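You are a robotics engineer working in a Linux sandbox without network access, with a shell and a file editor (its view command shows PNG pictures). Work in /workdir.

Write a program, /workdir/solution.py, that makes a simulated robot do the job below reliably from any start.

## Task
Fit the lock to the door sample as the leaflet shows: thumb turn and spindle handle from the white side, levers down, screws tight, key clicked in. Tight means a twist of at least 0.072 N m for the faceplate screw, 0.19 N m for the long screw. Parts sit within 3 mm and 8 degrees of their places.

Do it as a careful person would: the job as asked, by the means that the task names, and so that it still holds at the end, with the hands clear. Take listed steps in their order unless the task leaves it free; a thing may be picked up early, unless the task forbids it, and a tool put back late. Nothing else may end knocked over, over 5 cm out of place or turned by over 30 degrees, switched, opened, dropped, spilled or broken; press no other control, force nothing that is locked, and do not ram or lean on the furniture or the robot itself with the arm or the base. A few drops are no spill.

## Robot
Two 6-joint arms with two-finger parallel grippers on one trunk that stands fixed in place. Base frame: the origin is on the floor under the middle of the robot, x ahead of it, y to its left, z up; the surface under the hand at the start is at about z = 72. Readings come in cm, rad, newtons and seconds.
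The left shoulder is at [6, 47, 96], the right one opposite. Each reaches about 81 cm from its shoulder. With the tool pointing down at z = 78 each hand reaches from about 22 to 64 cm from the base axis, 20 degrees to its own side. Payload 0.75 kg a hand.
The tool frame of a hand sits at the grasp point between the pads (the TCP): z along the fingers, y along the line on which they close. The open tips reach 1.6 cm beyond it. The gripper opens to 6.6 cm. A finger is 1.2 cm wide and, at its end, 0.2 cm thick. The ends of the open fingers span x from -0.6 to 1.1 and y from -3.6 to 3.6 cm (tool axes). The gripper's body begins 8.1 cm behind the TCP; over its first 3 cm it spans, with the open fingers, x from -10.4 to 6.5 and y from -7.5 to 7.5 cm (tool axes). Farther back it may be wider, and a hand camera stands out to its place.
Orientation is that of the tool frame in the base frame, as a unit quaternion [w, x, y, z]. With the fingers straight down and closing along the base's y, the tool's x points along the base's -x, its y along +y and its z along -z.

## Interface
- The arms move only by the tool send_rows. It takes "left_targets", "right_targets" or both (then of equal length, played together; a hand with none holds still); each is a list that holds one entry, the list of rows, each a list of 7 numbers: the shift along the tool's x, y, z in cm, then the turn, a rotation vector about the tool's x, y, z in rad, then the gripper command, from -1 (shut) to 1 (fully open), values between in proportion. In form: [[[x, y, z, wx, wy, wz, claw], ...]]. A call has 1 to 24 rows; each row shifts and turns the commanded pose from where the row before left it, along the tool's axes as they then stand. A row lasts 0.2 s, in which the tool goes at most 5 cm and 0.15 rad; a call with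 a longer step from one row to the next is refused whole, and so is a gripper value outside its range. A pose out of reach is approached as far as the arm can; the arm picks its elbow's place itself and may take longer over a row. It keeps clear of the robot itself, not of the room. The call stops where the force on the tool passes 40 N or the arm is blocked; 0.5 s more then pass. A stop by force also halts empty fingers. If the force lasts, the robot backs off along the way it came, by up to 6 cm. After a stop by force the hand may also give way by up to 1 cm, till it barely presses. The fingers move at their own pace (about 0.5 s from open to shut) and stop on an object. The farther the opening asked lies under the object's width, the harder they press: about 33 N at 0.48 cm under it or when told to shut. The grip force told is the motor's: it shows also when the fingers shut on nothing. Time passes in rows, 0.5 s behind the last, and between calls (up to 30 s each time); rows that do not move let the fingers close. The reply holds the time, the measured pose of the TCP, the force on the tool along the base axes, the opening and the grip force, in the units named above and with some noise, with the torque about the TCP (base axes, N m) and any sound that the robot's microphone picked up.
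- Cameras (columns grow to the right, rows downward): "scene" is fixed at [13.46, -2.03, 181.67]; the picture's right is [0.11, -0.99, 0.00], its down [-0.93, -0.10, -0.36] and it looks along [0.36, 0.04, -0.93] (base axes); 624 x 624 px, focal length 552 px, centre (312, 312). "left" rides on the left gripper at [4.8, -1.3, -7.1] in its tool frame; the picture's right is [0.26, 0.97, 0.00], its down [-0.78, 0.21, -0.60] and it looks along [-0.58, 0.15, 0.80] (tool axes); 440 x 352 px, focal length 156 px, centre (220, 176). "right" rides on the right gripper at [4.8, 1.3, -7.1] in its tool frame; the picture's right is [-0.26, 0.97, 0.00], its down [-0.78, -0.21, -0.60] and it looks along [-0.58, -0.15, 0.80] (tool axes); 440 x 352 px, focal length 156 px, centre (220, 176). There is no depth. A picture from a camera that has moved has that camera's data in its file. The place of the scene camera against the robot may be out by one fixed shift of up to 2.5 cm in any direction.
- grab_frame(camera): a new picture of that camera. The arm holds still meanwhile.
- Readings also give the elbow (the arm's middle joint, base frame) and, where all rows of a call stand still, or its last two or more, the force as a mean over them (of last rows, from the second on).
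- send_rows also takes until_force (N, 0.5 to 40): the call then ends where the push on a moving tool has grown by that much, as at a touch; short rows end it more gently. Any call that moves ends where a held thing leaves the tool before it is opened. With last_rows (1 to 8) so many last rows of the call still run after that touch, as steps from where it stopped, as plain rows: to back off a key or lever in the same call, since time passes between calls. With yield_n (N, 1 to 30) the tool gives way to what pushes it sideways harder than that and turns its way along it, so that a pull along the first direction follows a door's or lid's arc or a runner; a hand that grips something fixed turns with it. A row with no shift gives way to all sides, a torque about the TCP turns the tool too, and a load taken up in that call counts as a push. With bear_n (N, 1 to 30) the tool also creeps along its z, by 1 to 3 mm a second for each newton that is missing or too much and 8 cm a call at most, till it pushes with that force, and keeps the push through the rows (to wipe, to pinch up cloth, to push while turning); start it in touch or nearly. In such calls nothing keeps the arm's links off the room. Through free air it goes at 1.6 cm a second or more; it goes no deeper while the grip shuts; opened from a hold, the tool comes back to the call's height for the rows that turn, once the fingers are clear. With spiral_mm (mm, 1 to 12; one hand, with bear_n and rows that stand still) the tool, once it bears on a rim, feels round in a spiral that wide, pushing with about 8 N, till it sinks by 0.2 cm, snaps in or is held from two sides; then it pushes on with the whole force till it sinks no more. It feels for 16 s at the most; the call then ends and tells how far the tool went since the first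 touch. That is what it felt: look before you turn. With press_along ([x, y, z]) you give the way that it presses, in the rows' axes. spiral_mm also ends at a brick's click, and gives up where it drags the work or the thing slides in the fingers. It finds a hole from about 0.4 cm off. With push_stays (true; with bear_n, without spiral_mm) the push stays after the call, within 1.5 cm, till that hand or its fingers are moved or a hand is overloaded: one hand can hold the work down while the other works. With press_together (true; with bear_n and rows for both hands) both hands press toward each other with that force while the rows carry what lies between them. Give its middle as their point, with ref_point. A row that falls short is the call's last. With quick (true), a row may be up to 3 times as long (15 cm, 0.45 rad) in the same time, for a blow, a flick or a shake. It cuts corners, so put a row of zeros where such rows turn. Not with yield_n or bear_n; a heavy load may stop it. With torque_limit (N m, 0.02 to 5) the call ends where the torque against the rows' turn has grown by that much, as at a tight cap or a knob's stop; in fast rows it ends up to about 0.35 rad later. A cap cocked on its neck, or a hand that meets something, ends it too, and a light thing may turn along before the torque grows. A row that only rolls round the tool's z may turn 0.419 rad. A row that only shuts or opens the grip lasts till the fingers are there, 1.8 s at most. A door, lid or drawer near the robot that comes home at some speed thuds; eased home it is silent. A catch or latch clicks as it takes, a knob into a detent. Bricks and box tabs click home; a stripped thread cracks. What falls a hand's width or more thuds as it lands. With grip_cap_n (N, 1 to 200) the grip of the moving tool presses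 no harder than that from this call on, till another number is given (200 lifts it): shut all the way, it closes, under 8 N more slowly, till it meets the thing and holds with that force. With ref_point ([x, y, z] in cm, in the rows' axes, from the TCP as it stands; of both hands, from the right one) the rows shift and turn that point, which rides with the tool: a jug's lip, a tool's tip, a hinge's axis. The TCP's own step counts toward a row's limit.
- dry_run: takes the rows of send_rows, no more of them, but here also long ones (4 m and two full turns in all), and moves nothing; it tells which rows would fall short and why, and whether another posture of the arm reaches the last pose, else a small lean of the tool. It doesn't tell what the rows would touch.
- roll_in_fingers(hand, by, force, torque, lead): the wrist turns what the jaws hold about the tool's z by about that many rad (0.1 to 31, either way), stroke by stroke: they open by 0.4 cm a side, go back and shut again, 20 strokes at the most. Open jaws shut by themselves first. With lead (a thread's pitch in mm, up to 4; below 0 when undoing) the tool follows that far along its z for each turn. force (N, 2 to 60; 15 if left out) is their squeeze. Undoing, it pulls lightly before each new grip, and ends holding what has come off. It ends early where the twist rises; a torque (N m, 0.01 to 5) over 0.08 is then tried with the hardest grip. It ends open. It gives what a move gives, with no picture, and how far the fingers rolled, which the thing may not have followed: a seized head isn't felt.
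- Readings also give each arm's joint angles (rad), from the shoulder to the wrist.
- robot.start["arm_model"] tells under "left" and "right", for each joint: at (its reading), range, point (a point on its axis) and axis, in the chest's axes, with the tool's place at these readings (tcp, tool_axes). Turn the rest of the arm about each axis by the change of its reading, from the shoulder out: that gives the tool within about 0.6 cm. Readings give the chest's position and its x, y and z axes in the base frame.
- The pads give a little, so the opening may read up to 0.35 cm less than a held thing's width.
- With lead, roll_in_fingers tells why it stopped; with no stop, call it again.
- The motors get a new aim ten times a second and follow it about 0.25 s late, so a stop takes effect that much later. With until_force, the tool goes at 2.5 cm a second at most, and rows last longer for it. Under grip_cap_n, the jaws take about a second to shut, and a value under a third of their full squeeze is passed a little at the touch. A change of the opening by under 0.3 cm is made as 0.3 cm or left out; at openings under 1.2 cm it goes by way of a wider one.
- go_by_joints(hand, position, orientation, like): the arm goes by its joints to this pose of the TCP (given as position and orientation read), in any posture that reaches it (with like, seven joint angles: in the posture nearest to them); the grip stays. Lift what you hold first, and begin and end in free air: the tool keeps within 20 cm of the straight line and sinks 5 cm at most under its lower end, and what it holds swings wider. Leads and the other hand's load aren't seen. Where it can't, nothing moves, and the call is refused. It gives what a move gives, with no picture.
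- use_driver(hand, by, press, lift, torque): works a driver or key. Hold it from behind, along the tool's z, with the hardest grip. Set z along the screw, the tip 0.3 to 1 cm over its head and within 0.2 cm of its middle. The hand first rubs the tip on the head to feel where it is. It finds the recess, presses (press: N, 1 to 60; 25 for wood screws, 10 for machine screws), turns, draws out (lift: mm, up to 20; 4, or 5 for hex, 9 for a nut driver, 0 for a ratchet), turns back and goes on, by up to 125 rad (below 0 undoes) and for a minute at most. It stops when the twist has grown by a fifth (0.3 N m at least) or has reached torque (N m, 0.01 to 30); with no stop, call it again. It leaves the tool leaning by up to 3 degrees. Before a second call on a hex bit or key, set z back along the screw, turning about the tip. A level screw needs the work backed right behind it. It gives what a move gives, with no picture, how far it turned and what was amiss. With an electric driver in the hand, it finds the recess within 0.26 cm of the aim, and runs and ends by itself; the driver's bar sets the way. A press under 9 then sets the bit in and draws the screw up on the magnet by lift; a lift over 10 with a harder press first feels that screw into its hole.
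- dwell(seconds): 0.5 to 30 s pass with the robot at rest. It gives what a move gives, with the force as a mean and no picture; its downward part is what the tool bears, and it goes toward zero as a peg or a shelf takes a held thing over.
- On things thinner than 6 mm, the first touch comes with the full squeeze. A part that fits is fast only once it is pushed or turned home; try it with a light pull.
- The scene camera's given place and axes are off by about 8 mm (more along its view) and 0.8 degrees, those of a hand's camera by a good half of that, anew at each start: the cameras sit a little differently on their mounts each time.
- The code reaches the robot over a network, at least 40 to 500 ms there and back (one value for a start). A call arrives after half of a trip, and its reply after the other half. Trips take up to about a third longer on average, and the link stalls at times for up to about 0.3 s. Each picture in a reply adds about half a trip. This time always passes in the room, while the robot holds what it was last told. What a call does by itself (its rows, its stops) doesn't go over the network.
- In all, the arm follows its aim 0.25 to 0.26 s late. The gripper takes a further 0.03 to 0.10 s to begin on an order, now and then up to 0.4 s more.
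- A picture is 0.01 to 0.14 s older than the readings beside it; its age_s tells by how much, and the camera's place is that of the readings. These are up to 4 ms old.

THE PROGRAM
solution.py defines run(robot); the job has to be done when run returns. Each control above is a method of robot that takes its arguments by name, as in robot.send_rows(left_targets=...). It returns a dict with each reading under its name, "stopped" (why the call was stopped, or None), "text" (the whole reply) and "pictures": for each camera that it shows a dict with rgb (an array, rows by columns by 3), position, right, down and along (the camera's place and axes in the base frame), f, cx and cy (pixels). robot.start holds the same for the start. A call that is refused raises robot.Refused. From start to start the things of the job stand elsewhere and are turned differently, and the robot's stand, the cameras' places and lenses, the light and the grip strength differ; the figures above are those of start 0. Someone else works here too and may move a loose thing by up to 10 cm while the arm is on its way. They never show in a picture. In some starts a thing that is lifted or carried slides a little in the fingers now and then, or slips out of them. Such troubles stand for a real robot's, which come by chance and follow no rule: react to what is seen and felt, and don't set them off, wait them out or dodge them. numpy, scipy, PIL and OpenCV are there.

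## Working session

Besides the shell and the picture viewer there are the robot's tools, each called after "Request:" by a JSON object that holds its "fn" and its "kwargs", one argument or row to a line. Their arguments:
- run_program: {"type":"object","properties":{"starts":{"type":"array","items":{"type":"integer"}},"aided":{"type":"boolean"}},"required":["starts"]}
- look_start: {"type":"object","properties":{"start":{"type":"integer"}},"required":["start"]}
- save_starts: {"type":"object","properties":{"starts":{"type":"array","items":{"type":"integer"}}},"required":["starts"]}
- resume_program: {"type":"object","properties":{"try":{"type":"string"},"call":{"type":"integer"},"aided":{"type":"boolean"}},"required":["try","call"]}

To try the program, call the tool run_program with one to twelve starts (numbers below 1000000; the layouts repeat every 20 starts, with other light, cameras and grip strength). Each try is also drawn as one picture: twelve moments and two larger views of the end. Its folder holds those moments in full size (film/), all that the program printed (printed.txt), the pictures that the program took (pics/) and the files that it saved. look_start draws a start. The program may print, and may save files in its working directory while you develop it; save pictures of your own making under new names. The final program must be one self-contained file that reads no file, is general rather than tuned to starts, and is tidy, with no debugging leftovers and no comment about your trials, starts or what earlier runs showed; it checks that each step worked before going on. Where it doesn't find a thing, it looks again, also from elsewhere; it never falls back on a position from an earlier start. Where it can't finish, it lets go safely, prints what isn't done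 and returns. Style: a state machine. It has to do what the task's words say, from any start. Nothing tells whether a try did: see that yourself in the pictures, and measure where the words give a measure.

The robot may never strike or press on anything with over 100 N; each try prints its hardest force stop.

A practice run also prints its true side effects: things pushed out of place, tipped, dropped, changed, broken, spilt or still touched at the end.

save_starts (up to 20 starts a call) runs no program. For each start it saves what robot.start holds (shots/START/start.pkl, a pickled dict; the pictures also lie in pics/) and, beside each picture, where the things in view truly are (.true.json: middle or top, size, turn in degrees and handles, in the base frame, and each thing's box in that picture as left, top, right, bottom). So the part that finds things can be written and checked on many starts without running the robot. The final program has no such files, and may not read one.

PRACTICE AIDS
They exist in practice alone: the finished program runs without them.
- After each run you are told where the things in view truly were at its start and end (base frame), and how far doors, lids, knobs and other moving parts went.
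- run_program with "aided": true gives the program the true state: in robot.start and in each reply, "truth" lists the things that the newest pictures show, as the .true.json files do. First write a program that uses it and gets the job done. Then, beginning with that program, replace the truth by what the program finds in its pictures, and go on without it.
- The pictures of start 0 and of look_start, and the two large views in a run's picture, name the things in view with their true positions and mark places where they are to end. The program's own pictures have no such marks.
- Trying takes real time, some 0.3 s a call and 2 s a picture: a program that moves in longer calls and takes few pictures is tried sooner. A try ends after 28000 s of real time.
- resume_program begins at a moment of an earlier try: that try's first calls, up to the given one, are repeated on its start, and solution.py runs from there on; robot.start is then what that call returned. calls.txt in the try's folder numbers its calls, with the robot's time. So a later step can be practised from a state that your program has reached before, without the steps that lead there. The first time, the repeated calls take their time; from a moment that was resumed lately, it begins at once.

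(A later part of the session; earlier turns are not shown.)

```bash
cd /workdir && cat src/58_arm* 
```

```text
# ----------------------------------------------------------------------------
# One arm: its calibration, its ways through free air and its closed-loop moves.
# ----------------------------------------------------------------------------

class Trouble(Exception):
    """A step did not go as planned."""


class Links(Frame):
    """The chain from shoulder to tool; its error is each joint's offset from its reading."""

    def __init__(self, scene, base, sense):
        super().__init__(scene, base, np.eye(4), np.eye(6) * (1.8 * DEG) ** 2)
        self.sense, self.readings, self.offsets = sense, np.zeros(6), np.zeros(6)

    def own_effect(self):
        return jacobian(self.sense, self.readings + self.offsets)

    def correct(self, step):
        self.offsets = self.offsets + step
        self.local = chain(self.sense, self.readings + self.offsets)[0]


class Friction:
    """Learns by how much each joint's aim must lead it: sag + way * drag."""
    SCATTER = np.array([0.9, 1.5, 2.2, 3, 2.5, 4]) * 1e-3
    SAG_DOUBT, DRAG_DOUBT = np.array([1, 7, 6, 8, 6, 5]) * 1e-3, np.array([0.6, 2.5, 1.2, 1, 1, 1]) * 1e-3

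    def __init__(self):
        self.sag = np.array([0, -13, -3, 0, 0, 0]) * 1e-3
        self.usual = np.array([2.3, 14.5, 7, 2.5, 3, 2]) * 1e-3
        self.drag, self.covariance = self.usual, np.zeros((6, 2, 2))
        self.forget(1.0)

    def forget(self, share):
        self.drag = self.drag + share * (self.usual - self.drag)
        self.covariance *= 1 - share
        self.covariance[:, 0, 0] += share * self.SAG_DOUBT ** 2
        self.covariance[:, 1, 1] += share * self.DRAG_DOUBT ** 2

    def lead(self, ways):
        return self.sag + ways * self.drag

    def learn(self, lags, moved, ways):
        """A joint that moved shows its lead; one that stuck shows only that it needs more."""
        short = np.clip(1.5e-3 - moved * ways, 0, 2.5e-3)
        pattern = np.column_stack([np.ones(6), ways]) * (ways != 0)[:, None]
        cross = np.einsum("jab,jb->ja", self.covariance, pattern)
        sigma = np.sqrt((cross * pattern).sum(1) + self.SCATTER ** 2)
        excess = np.clip((ways * (lags - self.lead(ways)) - short) / sigma, -3, 3)
        beyond = np.sqrt(2 / np.pi) / erfcx(excess / np.sqrt(2))
        surprise, told = np.where(short > 0, [beyond, beyond * (beyond - excess)], [excess, np.ones(6)])
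        gain = cross / sigma[:, None]
        self.sag = self.sag + gain[:, 0] * surprise * ways
        self.drag = np.clip(self.drag + gain[:, 1] * surprise * ways, 0.3 * self.usual, 1.6 * self.usual)
        self.covariance -= told[:, None, None] * gain[:, :, None] * gain[:, None]


class Arm:
    STIFFNESS = np.array([43, 265, 227, 30, 100, 10.0])    # N m / rad
    LEVERS = np.array([60, 55, 40, 14, 22, 10.0])          # about how far the hand goes per rad
    SLACK = doubt(0.07, 0.15, lever=(0, 0, 10))            # what the calibration cannot explain
    SUBSETS = [np.flatnonzero(mask >> np.arange(6) & 1) for mask in range(64)]
    FIXTURES = [(pose((-1, 0, 41)), np.array([18.5, 70, 41.5]), False)]

    def __init__(self, robot, scene, name):
        self.robot, self.scene, self.name = robot, scene, name
        self.sense = -1 if name == "left" else 1
        self.shoulder = pose((6, -47 * self.sense, 96))
        self.base = Frame(scene, None, self.shoulder, doubt(0.4, 0.5))
        self.links = Links(scene, self.base, self.sense)
        self.tool = Frame(scene, self.links, np.eye(4), self.SLACK)
        self.friction, self.claw, self.load, self.backing = Friction(), 1.0, None, None
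        self.read(robot.start)
        self.command, self.aim, self.target = self.measured, self.joints, self.joints
        self.ways = np.zeros(6)
        data = robot.start["pictures"][name]
        view = pose(data["position"], axes(data["along"], data["right"]))
        self.camera = Frame(scene, self.tool, inverse(self.measured) @ view, doubt(0.4, 0.4))
        self.lens = data
        scene.arms.append(self)

    @property
    def other(self):
        return next(arm for arm in self.scene.arms if arm is not self)

    @property
    def joints(self):
        return self.links.readings

    @property
    def holds(self):
        return self.opening > max(self.load.taken["width"] - 0.6, 0.08)

    # Readings

    def read(self, reply):
        w, x, y, z = reply[self.name + "_orientation"]
        self.measured = pose(reply[self.name + "_position"], Rotation.from_quat([x, y, z, w]).as_matrix())
        self.opening = reply[self.name + "_grip_width"]
        self.force = np.array(reply.get(self.name + "_mean force", reply[self.name + "_contact_force"]))
        self.torque = np.array(reply[self.name + "_ft_torque"])
        joints = np.delete(reply[self.name + "_joint angles"], 2)
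        trust = np.repeat([0.12, 0.7], 3)
        miss = trust * difference(self.measured, self.shoulder @ chain(self.sense, joints)[0])
        effect = trust[:, None] * jacobian(self.sense, joints)
        joints = joints + np.linalg.solve(effect.T @ effect + np.eye(6), effect.T @ miss)
        way = np.abs(joints - self.joints).sum()
        self.links.readings = joints
        self.links.correct(0)
        if way > 0.004:
            self.fade(np.exp(-way / 0.8))
            self.friction.forget(min(0.3 * way + way ** 2, 1.0))

    def fade(self, kept):
        """What was learnt of the slack holds only near the posture where it was seen."""
        slot, covariance = self.tool.slot, self.scene.covariance
        covariance[slot] *= kept
        covariance[:, slot] *= kept
        covariance[slot, slot] += (1 - kept ** 2) * self.SLACK
        self.tool.local = between(np.eye(4), self.tool.local, kept)

    def call(self, method, **arguments):
        reply = method(**arguments)
        for arm in self.scene.arms:
            arm.read(reply)
        return self.listen(reply)

    def listen(self, reply):
        self.scene.clicks += "click" in reply["text"] or "snap" in reply["text"]
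        return reply

    def look(self):
        return self.masked(self.listen(self.robot.grab_frame(camera=self.name))["pictures"][self.name])

    def masked(self, data):
        picture = Picture(data, self.camera.pose)
        for side in (-1, 1):
            picture.cover(place(self.tool.pose, finger_hull(self.opening, side)), 2)
        return picture

    # Postures

    def solve(self, tools):
        """Both sets of joint readings at which the tool truly has these poses."""
        return postures(self.sense, inverse(self.base.pose) @ tools @ inverse(self.tool.local)) - self.links.offsets

    def nearest(self, tool, joints):
        options = self.solve(tool)
        options[:, 3::2] = (options[:, 3::2] - joints[3::2] + np.pi) % (2 * np.pi) + joints[3::2] - np.pi
        return options[np.argmin(np.nan_to_num(np.abs(options - joints).sum(1)))]

    def balls(self, joints, opening=None, laden=True):
        """Centres and radii of balls that fill out the arm and its load."""
        tool, _, pivots = chain(self.sense, joints + self.links.offsets)
        shares = np.linspace(0, 1, 6)[:, None]
        centres = [hands(tool, self.opening if opening is None else opening),
                   pivots[..., 2:3, :] * (1 - shares) + pivots[..., 3:4, :] * shares]
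        radii = [HAND_RADII, np.full(6, 4.0)]
        if laden and self.load is not None:
            balls = self.load.shape.balls(self.load.local)
            centres.append(place(tool, balls[:, :3]))
            radii.append(balls[:, 3])
        return place(self.base.pose, np.concatenate(centres, -2)), np.concatenate(radii)

    def solids(self):
        centres, radii = self.balls(self.joints, laden=False)
        return [(pose(centre, self.tool.pose[:3, :3]), np.full(3, 0.75 * radius), False)
                for centre, radius in zip(centres, radii)]

    def span(self, point):
        return np.linalg.norm(flat(point - self.shoulder[:3, 3]), axis=-1)

    def clearance(self, joints, without=(), opening=None, laden=True, alone=False, coming=()):
        """The least gap that the arm leaves in each posture to the bench, the things and the other arm,
        also in the postures that this is coming to."""
        centres, radii = self.balls(joints, opening, laden)
        gap = np.minimum(gaps(centres, radii, self.scene.solids([self.load, *without]) + self.FIXTURES),
                         (centres[..., 2] - radii).min(-1) - self.scene.floor)
        if alone:
            return gap
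        for posture in (self.other.joints, *coming):
            others, their_radii = self.other.balls(posture, laden=False)
            apart = (cdist(centres.reshape(-1, 3), others) - their_radii).min(1).reshape(centres.shape[:-1])
            gap = np.minimum(gap, (apart - radii).min(-1) - 0.5)
        return gap

    def route(self, goal, tilt=180, margin=2.5):
        """Postures that lead to a goal through free air, with the load tilted by no more than asked."""
        start = self.joints
        ends = np.array([start, goal])
        allowed = np.minimum(self.clearance(ends) - 0.3, margin)
        if leeway(goal) < -0.1 or allowed[1] < -1:
            raise Trouble(f"something is in the {self.name} arm's way")
        up = chain(self.sense, start)[0][2, :3]

        def clear(joints):
            away = np.abs((joints[:, None] - ends) * self.LEVERS).sum(2)
            upright = chain(self.sense, joints)[0][:, 2, :3] @ up >= np.cos(min(tilt, 180) * DEG) - 1e-9
            return upright & (self.clearance(joints) > np.minimum((allowed + 0.08 * away).min(1), margin))

        def free(a, b):
            return clear(np.linspace(a, b, int(np.abs((b - a) * self.LEVERS).sum() / 2.5) + 3)).all()

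        if free(start, goal):
            return [goal]
        samples = start + np.clip(RANDOM.uniform(-0.3, 1.3, (500, 1)), 0, 1) * (goal - start)
        samples += RANDOM.uniform(0, 1, (500, 1)) * (RANDOM.normal(size=(500, 6)) * [0.3, 0.3, 0.4, 0.4, 0.4, 0.4]
                                                  + [0, -0.6, 0.1, 0, 0.2, 0])
        samples = samples[leeway(samples) > 0]
        nodes = np.vstack([ends, samples[clear(samples)][:120]])
        lengths, checked = cdist(nodes * self.LEVERS, nodes * self.LEVERS) ** 1.2 + 8, set()
        for _ in range(600):
            distances, before = dijkstra(lengths, indices=0, return_predecessors=True)
            if np.isinf(distances[1]):
                break
            path = [1]
            while path[0]:
                path.insert(0, before[path[0]])
            for a, b in zip(path, path[1:]):
                if (a, b) not in checked and not free(nodes[a], nodes[b]):
                    lengths[a, b] = lengths[b, a] = 0
                    break
                checked.add((a, b))
            else:
                return list(nodes[path[1:]])
        return None

    def vantage(self, points, direction, distance, coming=()):
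        """A posture from which the camera sees the points from about that direction and distance."""
        count, middle = 3000, np.mean(points, 0)
        picture = self.masked(self.lens)
        wander = np.linspace(0, 1, count)[:, None]
        views = unit(unit(direction) + 0.45 * wander * RANDOM.normal(size=(count, 3)))
        ranges = distance * (1 + wander * RANDOM.uniform(size=(count, 1)))
        sides = unit(np.cross(views, RANDOM.normal(size=(count, 3))))
        cameras = np.tile(np.eye(4), (count, 1, 1))
        aside = spin(1, RANDOM.normal(size=count) * 0.2) @ spin(0, RANDOM.uniform(-0.65, -0.2, count))
        cameras[:, :3, :3] = np.stack([sides, np.cross(views, sides), views], 2) @ aside
        cameras[:, :3, 3] = middle - views * ranges
        local = (points - cameras[:, None, :3, 3]) @ cameras[:, :3, :3]
        pixels = picture.centre + picture.f * local[..., :2] / np.maximum(local[..., 2:], 0.1)
        shown = np.mean([picture.shows(pixels + [0, shift], 15) for shift in (0, 15)], (0, 2))
        joints = self.solve(cameras @ inverse(self.camera.local))
        cost = (8 * (1 - shown) + 3 * np.linalg.norm(views - unit(direction), axis=1) + 2 * ranges[:, 0] / distance
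                + 0.008 * np.abs((joints - self.joints) * self.LEVERS).sum(-1) + 0.15 * np.abs(joints[..., 3]))
        cost[(leeway(joints) < 0.03) | (np.abs(joints[..., 4]) < 0.2)] = np.inf
        cost, joints, free = cost.ravel(), joints.reshape(-1, 6), []
        order = np.argsort(cost)[:np.isfinite(cost).sum()]
        while len(order) and len(free) < 25:
            free += list(order[:200][self.clearance(joints[order[:200]], coming=coming) > 2.2][:25])
            order = order[200:]
        if not free:
            raise Trouble(f"the {self.name} arm finds no place to look from")
        solids = self.other.solids()
        return joints[min(free, key=lambda i: cost[i] + 8 * hidden(cameras[i % count, :3, 3], points, solids).mean())]

    # Moves

    def rows_to(self, aims, pace):
        """Rows that lead the aim through these joint angles, easing off at both ends unless the arm drags far behind."""
        path, marks = np.array([self.aim, *aims]), [0.0]
        for start, end in zip(path, path[1:]):
            tools = chain(self.sense, np.linspace(start, end, 5))[0]
            motion = np.array([difference(b, a) for a, b in zip(tools, tools[1:])])
            marks.append(marks[-1] + max(4 * np.linalg.norm(motion[:, :3], axis=1).max(), 1e-3,
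                                         4 * np.linalg.norm(motion[:, 3:], axis=1).max() / 0.03,
                                         np.abs(end - start).max() / 0.035))
        stops, lag = [0.0], np.abs((self.aim - self.joints) * self.LEVERS).max()
        while stops[-1] < marks[-1]:
            done, left = stops[-1], marks[-1] - stops[-1]
            eased = max(min(0.5 + 0.7 * done, 0.15 + 0.55 * left), lag - 4.5)
            stops.append(min(done + min(pace, eased), marks[-1]))
        stops = sorted({*stops[1:], *np.array(marks[1:])[np.diff(marks) > 2 * pace]})
        aims = np.column_stack([np.interp(stops, marks, angles) for angles in path.T])
        rows = []
        for tool in self.shoulder @ chain(self.sense, aims)[0]:
            change = inverse(self.command) @ tool
            shift, twist = change[:3, 3].round(2), turn_vector(change[:3, :3]).round(4)
            self.command = self.command @ pose(shift, turn(twist))
            rows.append([*shift.tolist(), *twist.tolist(), self.claw])
        self.aim = path[-1]
        return rows

    def send(self, rows):
        for first in range(0, len(rows), 24):
            reply = self.call(self.robot.send_rows, **{self.name + "_targets": [rows[first:first + 24]]})
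            if reply["stopped"] or "out of reach" in reply["text"]:
                self.rest()
                if reply["stopped"]:
                    raise Trouble(reply["stopped"])
                return

    def rest(self):
        """Sets the aim to where the arm is; so it is known again after a move that was cut short."""
        self.target, self.ways = self.joints, np.zeros(6)
        self.aim = self.joints + self.friction.sag + self.give(self.joints)
        self.command = self.shoulder @ chain(self.sense, self.aim)[0]
        x, y, z, w = Rotation.from_matrix(self.command[:3, :3]).as_quat().tolist()
        goal = dict(hand=self.name, position=self.command[:3, 3].tolist(), orientation=[w, x, y, z],
                    like=np.insert(self.aim, 2, 0).tolist())
        try:
            self.call(self.robot.go_by_joints, **goal)
        except self.robot.Refused:
            self.other.relax()
            self.call(self.robot.go_by_joints, **goal)

    def give(self, joints, force=np.zeros(3)):
        """How far the soft joints yield when the tool bears its load and pushes with a force."""
        effect = jacobian(self.sense, joints)
        torques = force @ effect[:3]
        if self.load is not None:
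            lever = chain(self.sense, joints)[0][:3, :3] @ place(self.load.local, self.load.centre)
            torques = torques + self.load.weight * (carry(lever) @ effect)[2]
        return torques / 100 / self.STIFFNESS

    def follow(self, targets, pace=4.0, force=np.zeros(3), free=True):
        """Leads the joints through these readings, the tool pushing with a force."""
        before, aims = self.joints, []
        for target in targets:
            step = target - self.target
            self.ways = np.where(np.abs(step) > 0.004 * np.abs(step).max(), np.sign(step), self.ways)
            is_long = np.abs(step * self.LEVERS).sum() > 5
            for stop in ([target - 0.98 * step, target] if is_long else [target]):
                aims.append(stop + self.friction.lead(self.ways) + self.give(stop, force))
            self.target = target
        self.send(self.rows_to(aims, pace))
        if free:
            self.friction.learn(self.aim - self.joints - self.give(self.joints), self.joints - before, self.ways)

    def travel(self, goal, pace=4.0, tilt=180):
        for _ in range(4):
            route = self.route(goal, tilt) or self.route(goal, 2 * tilt) or self.route(goal, margin=1.5)
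            if route is None:
                break
            self.follow(route, pace)
            if np.abs(self.joints - goal).max() < 0.1:
                return
            self.rest()
        raise Trouble(f"the {self.name} arm finds no free way")

    def track(self, tools):
        """The joint readings along tool poses, going on from the last target."""
        targets = [self.target]
        for tool in tools:
            targets.append(self.nearest(tool, targets[-1]))
            if leeway(targets[-1]) < -0.04:
                raise Trouble(f"the {self.name} arm cannot reach that far")
        return targets[1:]

    def line(self, goal, pace=1.5, free=True):
        """Moves the tool straight to a pose."""
        start, self.target = self.tool.pose, self.joints
        step = difference(goal, start)
        count = int(max(np.linalg.norm(step[:3]), 25 * np.linalg.norm(step[3:])) / pace) + 1
        self.follow(self.track([between(start, goal, (i + 1) / count) for i in range(count)]), free=free)

    def settle(self, goal, tolerance, tries=10, free=True):
        """Brings the tool to a pose within a covariance, each time by the joints that spoil the least."""
        weight = np.linalg.cholesky(np.linalg.inv(tolerance)).T
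        for _ in range(tries):
            miss = weight @ difference(goal, self.tool.pose)
            if np.linalg.norm(miss) < 1:
                return True
            effect = weight @ self.tool.effect()[:, self.links.slot]
            noise = ((effect * Friction.SCATTER) ** 2).sum(0)
            options = []
            for subset in self.SUBSETS[1:]:
                part, step = effect[:, subset], np.zeros(6)
                step[subset] = np.linalg.solve(part.T @ part + 200 * np.eye(len(subset)), part.T @ miss)
                options.append((((miss - effect @ step) ** 2).sum() + noise[subset].sum(), step))
            step = min(options, key=lambda option: option[0])[1]
            self.target, self.ways = self.joints, np.zeros(6)
            self.follow([self.joints + step], free=free)
        return np.linalg.norm(weight @ difference(goal, self.tool.pose)) < 1

    def lean(self, goal, way, force=np.zeros(3)):
        """Aims the tool at a pose that it nears along a way, to push with a force there.
        On a level way, a joint that has run on too far is led back."""
        before, target = self.track([shifted(goal, -0.1 * way), goal])
        astray = (np.abs(target - self.joints) * self.LEVERS > 0.2) & (abs(way[2]) < 0.5)
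        self.target = np.where(astray, self.joints, before)
        self.follow([target], force=force, free=False)

    def haul(self, goal, limit, stride=0.8, force=np.zeros(3)):
        """Moves the tool straight to a pose against a load, by a force up to a limit; returns the way left."""
        way = unit(goal[:3, 3] - self.tool.pose[:3, 3])
        for _ in range(70):
            left = way @ difference(goal, self.tool.pose)[:3]
            if left < 0.15 or force @ way > limit:
                break
            stop = shifted(goal, -way * max(left - stride, 0))
            self.lean(stop, way, force)
            miss = difference(stop, self.tool.pose)[:3]
            force = force + 1.5 * miss + 1.5 * way * np.clip(miss @ way / min(left, stride), -1, 1)
        return left

    def back_off(self, way=3.5):
        self.line(self.tool.pose @ pose(-way * Z))

    def relax(self):
        self.target, self.ways = self.joints, np.zeros(6)
        self.follow([self.joints], pace=1.5, free=False)

    def grip(self, opening):
        self.claw = float(np.clip(opening / 3.3 - 1, -1, 1))
        self.send([[0, 0, 0, 0, 0, 0, self.claw]] * 2)
        return self.opening
```

```bash
cd /workdir && cat src/75_hands* src/70_bench* src/90_machine*
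```

```text
# ----------------------------------------------------------------------------
# Taking, handing over and letting go.
# ----------------------------------------------------------------------------

class Handling(Bench):
    course = None       # that of the part that was fetched last

    def clasp(self, arm, part, grasp, standoff):
        """Goes to the standoff, looks, closes in and shuts the fingers on a part."""
        giver, seated = part.bearer, part.parent is self.door
        with part.trying(grasp):
            arm.grip(grasp["opening"])
            arm.travel(standoff)
            for back in (1.8, 0.0):
                if not self.see([arm] if giver is None else [arm, giver], *[self.door] * seated, part):
                    raise Trouble(f"the {part.name} is not where it was")
                ahead = part.pose @ grasp["pose"] @ pose(-back * Z)
                if np.linalg.norm(difference(ahead @ pose(-1.8 * Z), arm.tool.pose)[:3]) > 2:
                    raise Trouble(f"the {part.name} has moved")
                arm.line(ahead)
            arm.settle(part.pose @ grasp["pose"], doubt(0.12, 1.5), tries=4)
            if not -min(0.5, 0.6 * grasp["width"]) < arm.grip(0) - grasp["width"] < 0.6:
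                raise Trouble(f"the fingers missed the {part.name}")

    def brace(self, arm, part, point):
        """Grips a part where it stands, in line with a point, to hold it against the other hand."""
        merits, joints = rate(arm, part, part.grasps, [part.pose])
        merits -= 0.4 * np.linalg.norm(np.cross(place(part.pose, part.grasps["pose"][:, :3, 3]) - point, Y), axis=1)
        for choice in best_of(merits, 60):
            grasp = part.grasps[choice]
            if arm.clearance(joints[choice], [part], grasp["opening"]).min() > 0.5:
                self.clasp(arm, part, grasp, joints[choice, -1])
                arm.backing = arm.tool.pose
                return
        raise Trouble(f"the {arm.name} hand finds no hold on the {part.name}")

    @staticmethod
    def withdraw(arm):
        """Takes a hand that bears nothing away from what it touches."""
        arm.backing = None
        arm.relax()
        if arm.claw == -1:
            arm.grip(arm.opening + 1.5)
        arm.back_off()

    def take(self, arm, part, grasp, standoff):
        """Takes a part from where it is, be it in the other hand."""
        giver = part.bearer
        self.clasp(arm, part, grasp, standoff)
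        if part in self.rests and self.rests[part][0].parent is part:
            self.rests[part][0].hand_to(None)
        part.hand_to(arm.tool)
        arm.load, hand = part, inverse(part.local)
        lever = -place(hand, FINGERTIP)
        part.loosen(doubt([0.06, 0.12, 0.06], 3, hand[:3, :3], lever))
        part.play = doubt([0.3, 0.05, 0.3], [6, 8, 6], hand[:3, :3], lever)
        given, part.taken = part.taken, grasp.copy()
        if giver is not None:
            giver.load = None
            giver.grip(given["opening"])
            giver.back_off()

    def check_hold(self, arm, eyes=(), marks=()):
        """Sees where the marks are, and how the load lies in the hand now."""
        part = arm.load
        seen = self.see([arm, *eyes], *marks, part) if arm.holds else []
        if part not in seen:
            raise Trouble(f"the {part.name} has slipped")
        if marks and marks[0] not in seen:
            raise Trouble(f"the {marks[0].name} is not where it was")

    def regain(self, arm):
        """Looks for the load in the fingers, however it has swung there; tells whether it is found."""
        part, eye, options = arm.load, arm.other, []
        with suppress(Trouble):
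            self.watch(eye, part.outline(), unit(part.pose[:3, 3] - eye.shoulder[:3, 3]) - 0.4 * Z, 18)
        views, local = {arm: arm.look(), eye: eye.look()}, part.local
        for angle in range(-90, 91, 15):
            part.reset(arm.tool, pose(FINGERTIP, turn(Y * angle * DEG)) @ pose(-FINGERTIP) @ local, 3 * part.play)
            fit = self.scene.fit(views, part)[0]
            options.append((fit.support * fit.extent / (fit.extent + 5) - 0.001 * abs(angle), part.local))
        part.local = max(options, key=lambda option: option[0])[1]
        part.taken["width"] = arm.opening
        return self.scene.sight(views, part)

    @staticmethod
    def let_go(arm, parent=None):
        part = arm.load
        arm.relax()
        part.hand_to(parent)
        part.play, arm.load = None, None
        arm.grip(part.taken["opening"])
        arm.back_off()

    def lay_down(self, arm):
        """Lays the load on a free spot of the bench, as low as it can be brought."""
        part, count = arm.load, 3000
        tools, balls = np.tile(np.eye(4), (count, 1, 1)), part.shape.balls(part.local)
        tools[:, :3, :3] = Rotation.from_quat(RANDOM.normal(size=(count, 4))).as_matrix()
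        tools[:, 2, 3] = BENCH + 0.1 - (place(tools, balls[:, :3])[..., 2] - balls[:, 3]).min(1)
        tools[:, :2, 3] = RANDOM.uniform((44, 15), (62, 42), (count, 2)) * [1, -arm.sense]
        joints = arm.solve(np.stack([pose(4 * Z) @ tools, tools, tools @ pose(-STANDOFF * Z)], 1))
        merits = np.where(leeway(joints).min(-1) > 0.1, -place(tools, balls[:, :3])[..., 2].mean(1), -np.inf)
        for choice in best_of(merits.ravel(), 400):
            tool, way = tools[choice % count], joints[divmod(choice, count)]
            if gaps(place(tool, balls[:, :3]), balls[:, 3], self.scene.solids([part])) > 3 \
                    and arm.clearance(way, opening=part.taken["opening"], laden=False).min() > 0.2:
                arm.travel(way[0], pace=3)
                arm.line(tool, free=False)
                self.let_go(arm)
                part.known = False
                return
        raise Trouble(f"there is no room to lay the {part.name} down")

    @staticmethod
    def first_grasp(part, arm, end_merits, lift):
        """How to take a part up: if it can be with a grasp that suits its end, else with one that leads there."""
        places = [shifted(part.pose, lift * Z), part.pose]
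        for least in (0, -0.4):
            rated = {hand: rate(hand, part, part.grasps, places, least) for hand in (arm, arm.other)}
            for choice in best_of(rated[arm][0] + end_merits, 1):
                return arm, part, part.grasps[choice], rated[arm][1][choice, -1]
            for hand in (arm.other, arm) if lift else ():
                row = relay(part, hand, part.grasps, rated[hand][0], arm, end_merits)
                if row is not None:
                    return hand, part, row[0], rated[hand][1][part.grasps == row[0]][0, -1]
        raise Trouble(f"the hands find no way to take the {part.name}")

    def pick(self, part, arm, end_merits, lift):
        self.take(*self.first_grasp(part, arm, end_merits, lift))
        hand = part.bearer
        hand.line(shifted(hand.tool.pose, lift * Z), free=False)
        self.check_hold(hand)

    def hand_over(self, part, arm, end_merits):
        giver = part.bearer
        row = relay(part, giver, part.held, np.zeros(1), arm, end_merits)
        _, showing, standoff = meeting(part, giver, *row[:2]) if row else (0, None, None)
        self.park(giver.other)
        if showing is None:
            self.lay_down(giver)
            raise Trouble(f"the hands find no way to turn the {part.name} round")
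        giver.travel(showing, pace=3)
        self.take(giver.other, part, row[1], standoff)
        self.check_hold(giver.other, [giver])

    def fetch(self, arm, course, lift, tilt=180):
        """Gets the part into the arm's hand and, unless it is in its hole already, brings it before that."""
        part, self.course = course.part, course
        if part.bearer is None:
            self.examine(part, [arm] if course.engaged else self.free_arms)
        end_merits = course.rate(arm, part.grasps)[0]
        if part.bearer is None:
            self.pick(part, arm, end_merits, 0 if course.engaged else lift)
        for _ in range(5):
            merit, seat, posture = course.rate(arm, part.held, least=-0.2)
            course.seat = course.seats[seat[0]]
            if course.engaged:
                course.seat = min(course.seats, key=lambda seat: np.linalg.norm(difference(course.place(0, seat), part.pose)))
                return
            if part.bearer is arm and np.isfinite(merit[0]):
                self.park(arm.other)
                arm.travel(posture[0], pace=3, tilt=tilt)
                return
            self.hand_over(part, arm, end_merits)
        raise Trouble(f"the {part.name} does not come to lie right in the hand")


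# ----------------------------------------------------------------------------
# The things on the bench, and how they are found.
# ----------------------------------------------------------------------------

HAND_DOWN = np.array([0.3, 0.3, 1.3, 0, 1.5, 0.3])
LOOKOUTS = np.array([(33, 20, 0.05, 0.4), (36, 39, 0.05, 0.1), (54, 36, 0.2, 0.1),      # x, y, lean, turn inward
                     (52, 21, 0.22, 0.1), (43, 27, 0.15, 0.1)])


def lying(where, shift, angle):
    """Doubt about a thing that stands on the bench, in its own axes."""
    return doubt([shift, shift, 0.03], [0.1, 0.1, angle], where[:3, :3].T)


def spun(where, count=18):
    return [where @ pose(rotation=turn(Z * 2 * np.pi * i / count)) for i in range(count)]


def tipped(height, axis, *angles):
    return [pose(height * Z, turn(axis * angle * DEG)) for angle in angles]


def upright(where):
    """The pose on the bench under a pose, with its heading."""
    return pose(flat(where[:3, 3]) + BENCH * Z, turn(Z * heading(where)))


class Bench:
    def __init__(self, robot):
        self.robot, self.scene, self.pictures = robot, Scene(), []
        scene = self.scene
        self.left, self.right = Arm(robot, scene, "left"), Arm(robot, scene, "right")

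        grasps = [pinches((x, 0, DOOR_TOP - 1.6), Y, 3.94, {0: 0}) for x in (-10, -6, -3, 0, 3)]
        self.door = Part(scene, "door sample", door_shape(), grasps, [])

        grasps = [pinches((-0.385, 0, 1.15), X, 3.53, askew(16, 8, 0.2), 0.9, step=5, final=True)]
        self.lock = Part(scene, "lock", lock_shape(), grasps, tipped(1.1, X, -86.4, 86.4), 4.0, (0, 0, -3))

        grasps = [leading((0, 4.8, 0), -Y, 3.1), pinches((0, 4.8, 0), X, 3.1, askew(36, 12, 0.15, 1)),
                  *(pinches((-0.84, y, 0), X, 3.2, askew(42, 14, 0.1, 0.5), 0.8, step=15) for y in (-1.9, 1.7))]
        self.cylinder = Part(scene, "cylinder", cylinder_shape(), grasps, tipped(1.0, Y, -14, 194), 1.0)

        grasps = [leading((0, -1.8, 0), Y, 2.55), pinches((0, -1.8, 0), X, 2.55, askew(24, 12, 0.15, 0.5)),
                  pinches((0, -1.8, 0), X, 2.55, askew(24, 24, 0.15, 3), 1.35),
                  pinches((0, -0.15, 0), Y, 5.4, askew(20, 10, 0.15, 2), 0.9),
                  *(pinches((0, y, 0), Z, 0.22, {0: 0.5}, 1.1, step=15) for y in (0.9, 1.6))]
        self.key = Part(scene, "key", key_shape(), grasps, tipped(0.38, Y, 0))

        tilts = {0: 0.5, -10: 0, -16: 0.5, -22: 1}
        grasps = np.concatenate([pinches((0, 0, z), Z, 4.3, tilts, 0.9, True, 9) for z in (13.8, 15.5, 17.5)])
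        poses = grasps["pose"]
        grasps["cost"] += 0.2 * poses[:, 2, 3] + 5 * np.abs(poses[:, :2, 1]).min(1)
        grasps["final"] = poses[:, 2, 0] > 0
        self.driver = Part(scene, "driver", driver_shape(), [grasps], spun(*tipped(2.1, Y, 90), 4), 3.0, (0, 0, 15))

        tilts = {0: 2, -15: 1, -30: 0, -38: 0.4, -46: 0.8}
        grasps = pinches((0, 0, -0.1), Z, 0.8, tilts, 1.25, True, 15, final=True)
        grasps["cost"] += 1.5 * (grasps["pose"][:, 2, 0] > 0)
        self.screws = [Part(scene, name, screw_shape(length), [grasps], tipped(0.41, Y, 87)) for name, length, _ in SCREWS]

        grasps = [leading((0, NECK - BEND, -BEND), -Y, 1.65, 1.6),
                  *(pinches((0, NECK, z), Z, 1.7, askew(30, 15, 0.04, cost + depth), depth, True, 15)
                    for z, cost in ((-2.6, 0), (-5.5, 0.3), (-8.5, 1)) for depth in (0.4, 0.95))]
        stances = tipped(TUBE, Y, -90, 90)
        self.spindle = Part(scene, "spindle handle", handle_shape(True), grasps, stances, 1.5, (0, 2.8, -3.5))
        self.socket = Part(scene, "socket handle", handle_shape(False), grasps, stances, 1.3, (0, 4, -4))

        self.stand = Thing(scene, "screw stand", stand_shape())
        for screw, (_, _, position) in zip(self.screws, SCREWS):
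            screw.reset(self.stand, pose(position), doubt(0.02, [0.5, 0.5, 0]))
        self.leaflet = Thing(scene, "leaflet", leaflet_shape())
        self.block = Thing(scene, "tool block", tool_block_shape())
        self.rests = {
            self.lock: (Thing(scene, "holder", block_shape((-5, -3, 0), (5, 3, 4))), 8.3),
            self.cylinder: (Thing(scene, "rest", rest_shape([(-3.5, -3.7), (2.5, 4.3)], [(-2.5, -2.2), (-0.8, 2.2)])), 2.5),
            self.key: (Thing(scene, "rest", rest_shape([(-2, -2.7), (2, 2.3)], [(-0.8, -2.6), (0.8, -0.5)])), 2.4),
            self.driver: (self.block, 0.6)}
        self.fingers = Thing(scene, "fingers", Shape())
        for arm in scene.arms:
            self.check_camera(arm, robot.start["pictures"][arm.name])

    @property
    def free_arms(self):
        return [arm for arm in self.scene.arms if arm.load is None]

    def check_camera(self, arm, data):
        """The fingers show how the camera sits on the hand."""
        self.fingers.shape = finger_shape(arm.opening)
        self.fingers.reset(arm.tool, np.eye(4), doubt(0.005, 0.02))
        self.scene.sight({arm: Picture(data, arm.camera.pose)}, self.fingers)

    def see(self, arms, *things):
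        """Takes a picture with each of the arms; returns those of the things that they show."""
        views = {arm: arm.look() for arm in arms}
        return [thing for thing in things if self.scene.sight(views, thing)]

    @staticmethod
    def watch(arm, points, direction, distance, coming=()):
        arm.travel(arm.vantage(np.asarray(points), direction, distance, coming))

    @staticmethod
    def park(arm):
        arm.travel(arm.nearest(pose((34, -40 * arm.sense, 108), axes(-Z, -X)), HAND_DOWN))

    def survey(self):
        """The free arms take pictures of the whole bench, each time from slightly other places."""
        self.pictures = []
        for arm in self.free_arms:
            arm.grip(6.6)
            for x, y, lean, inward in LOOKOUTS + RANDOM.uniform(-1, 1, LOOKOUTS.shape) * (2, 2, 0.02, 0.1):
                rotation = turn(Z * inward * arm.sense) @ axes((lean, 0, -1), -X)
                with suppress(Trouble):
                    arm.travel(arm.nearest(pose((x, -y * arm.sense, 103), rotation), HAND_DOWN))
                    picture = arm.look()
                    if self.door.known and self.scene.sight({arm: picture}, self.door):
                        picture.camera = arm.camera.pose
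                    self.pictures.append(picture)
            self.park(arm)

    def note(self, thing, where, shift, angle):
        """Takes a thing to stand at a pose, as measured against the door; and with it what it rests on or bears."""
        anchor = None if thing is self.door else self.door
        thing.reset(anchor, where if anchor is None else inverse(anchor.pose) @ where, lying(where, shift, angle))
        thing.hand_to(None)
        thing.known, thing.play = True, lying(where, 0.4, 1.5) if anchor is None else lying(where, 1, 5)
        if thing in self.rests and where[2, 2] > 0.99 and abs(where[2, 3] - BENCH - self.rests[thing][1]) < 0.2:
            rest, height = self.rests[thing]
            rest.reset(thing, pose(-height * Z), lying(np.eye(4), 0.1, 1))
            rest.known = True
        elif thing in (self.lock, self.cylinder, *self.screws):
            thing.loosen(doubt(0.1, 4))
        if thing is self.driver:
            thing.loosen(doubt(0, [0.8, 0.8, 0], lever=-4 * Z))
        for screw in self.screws:
            screw.known |= screw.parent is thing

    def guises(self, thing):
        """The ways in which a thing may be met with: shape, stances, and by how many degrees it may be turned."""
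        level, swing = pose(rotation=turn(Z * heading(thing.pose))), 30 if thing.known else 60
        if thing is self.stand:
            return [(stand_shape([screw for screw in self.screws if screw.parent is thing]), [shifted(level, 4.5 * Z)], swing)]
        if thing in (self.door, self.leaflet):
            return [(thing.shape, [level], 30)]
        guises = [(thing.shape, thing.stances, 180)]
        if thing in self.rests:
            rest, height = self.rests[thing]
            shape = thing.shape.joined(rest.shape, pose(-height * Z)) if thing is self.driver else thing.shape
            guises.append((shape, [pose(height * Z)], 180))
        return guises

    def locate(self, thing, anew=True):
        """Finds a thing anywhere on the bench, in new pictures or first, as it stands at the outset, in the last ones."""
        guises, thing.known = self.guises(thing), False
        apart = doubt(1.5, 3) if self.scene.floor > BENCH and thing is self.door else doubt(0.25, 0.7)
        for again in (anew, True):
            if again:
                self.survey()
            where = Search(self.pictures, self.scene.solids(thing.borne)).find(guises if again else guises[-1:], apart)
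            if where is not None:
                return self.note(thing, where, 1.5 if thing is self.door else 0.5, 3)
        raise Trouble(f"the {thing.name} is nowhere to be seen")

    def inspect(self, thing, arms):
        """The nearer of the arms has a close look at a thing; tells whether it is there."""
        things = [thing.parent, thing] if thing.parent in (self.stand, self.door) else [thing]
        points = (self.stand if thing.parent is self.stand else thing).outline()
        arm = min(arms, key=lambda arm: arm.span(points.mean(0)))
        toward = unit(flat(points.mean(0) - arm.shoulder[:3, 3]))
        self.watch(arm, points, toward - (0.5 if points[:, 2].max() > BENCH + 12 else 1.3) * Z,
                   7 + 0.5 * np.ptp(points, axis=0).max())
        return thing in self.see([arm], *things)

    def examine(self, thing, arms):
        """Makes sure where a thing is."""
        if not (thing.known and any(self.inspect(thing, arms) for _ in range(2))):
            if thing.parent is not self.door:
                self.locate(self.stand if thing.parent is self.stand else thing)
            if not self.inspect(thing, arms):
                thing.hand_to(None)
                raise Trouble(f"the {thing.name} is not where it was")

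    def gauge_door(self, low=False):
        """The free arms look at the door from their side, which also shows them their own errors."""
        for arm in self.free_arms:
            points = place(self.door.pose, [(x, y, z) for x in (-12, 0, 12) for y in (-2, 2) for z in (12, DOOR_TOP)])
            self.watch(arm, points, (0.1, 0.9 * arm.sense, -0.3) if low else (0.3, 0.6 * arm.sense, -0.7), 20 if low else 24)
            seen = self.see([arm], self.door)
            self.park(arm)
            if not seen:
                return False
        return True

    def find_door(self):
        if not (self.door.known and self.gauge_door()):
            self.locate(self.door)
            if not self.gauge_door():
                raise Trouble("the door sample is not where it seemed")

    def find_things(self):
        """Tall things come first, as they hide others."""
        self.survey()
        for thing in (self.leaflet, self.driver, self.lock, self.cylinder, self.key, self.spindle, self.socket, self.stand):
            if not thing.known:
                self.locate(thing, anew=False)
        self.scene.floor, self.pictures = BENCH, []
        self.gauge_door(low=True)


# ----------------------------------------------------------------------------
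# The state machine.
# ----------------------------------------------------------------------------

class State(Enum):
    FIND_DOOR = "find the door sample"
    FIND_THINGS = "find the parts and the driver"
    DOOR_IN_REACH = "slide the door sample within reach"
    LOCK = "put the lock into its mortise"
    SET_NEAR = "set the near faceplate screw"
    SET_FAR = "set the far faceplate screw"
    DRIVE_FAR = "tighten the far faceplate screw"
    DRIVE_NEAR = "tighten the near faceplate screw"
    STOW = "put the driver back"
    CYLINDER = "put the cylinder in from the white side"
    SET_LONG = "set the long screw"
    DRIVE_LONG = "tighten the long screw"
    STOW_AGAIN = "put the driver back for good"
    ROOM_FOR_SPINDLE = "make room for the spindle handle"
    SPINDLE = "put the spindle handle in from the white side"
    ROOM_FOR_SOCKET = "make room for the socket handle"
    SOCKET = "snap the socket handle on"
    KEY = "click the key in"
    DOOR_BACK = "slide the door sample back"
    CLEAR = "take the hands clear"
    RECOVER = "recover from trouble"
    GIVE_UP = "let go safely"
    END = "end"


ATTEMPTS = 7


def steps(job):
    """The working states in their order, each with its action. An action raises Trouble unless it has worked."""
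    near, far, long = job.screws
    return {
        State.FIND_DOOR: job.find_door,
        State.FIND_THINGS: job.find_things,
        State.DOOR_IN_REACH: lambda: job.site_door(job.lock),
        State.LOCK: job.fit_lock,
        State.SET_NEAR: lambda: job.set_screw(near, -PILOT_X),
        State.SET_FAR: lambda: job.set_screw(far, PILOT_X),
        State.DRIVE_FAR: lambda: job.drive(far),
        State.DRIVE_NEAR: lambda: job.drive(near),
        State.STOW: job.stow_driver,
        State.CYLINDER: job.fit_cylinder,
        State.SET_LONG: lambda: job.set_screw(long, LONG_SCREW_X),
        State.DRIVE_LONG: lambda: job.drive(long),
        State.STOW_AGAIN: job.stow_driver,
        State.ROOM_FOR_SPINDLE: lambda: job.site_door(job.spindle),
        State.SPINDLE: job.fit_spindle,
        State.ROOM_FOR_SOCKET: lambda: job.site_door(job.socket),
        State.SOCKET: job.fit_socket,
        State.KEY: job.fit_key,
        State.DOOR_BACK: job.return_door,
        State.CLEAR: job.clear_hands,
    }


def run(robot):
    job = Job(robot)
    actions = {**steps(job), State.RECOVER: job.recover}
    pending, failures = list(steps(job)), 0
    state = pending[0]
    while state is not State.END:
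        if state is State.GIVE_UP:
            job.give_up()
            print("Not done:", "; ".join(step.value for step in pending))
            return
        try:
            actions[state]()
        except (Trouble, robot.Refused, np.linalg.LinAlgError) as trouble:
            print(f"Could not {state.value}: {trouble}")
            failures += 1
            state = State.RECOVER if failures < ATTEMPTS else State.GIVE_UP
        else:
            if state is not State.RECOVER:
                pending, failures = pending[1:], 0
            state = pending[0] if pending else State.END
    print("The lock is fitted.")
```

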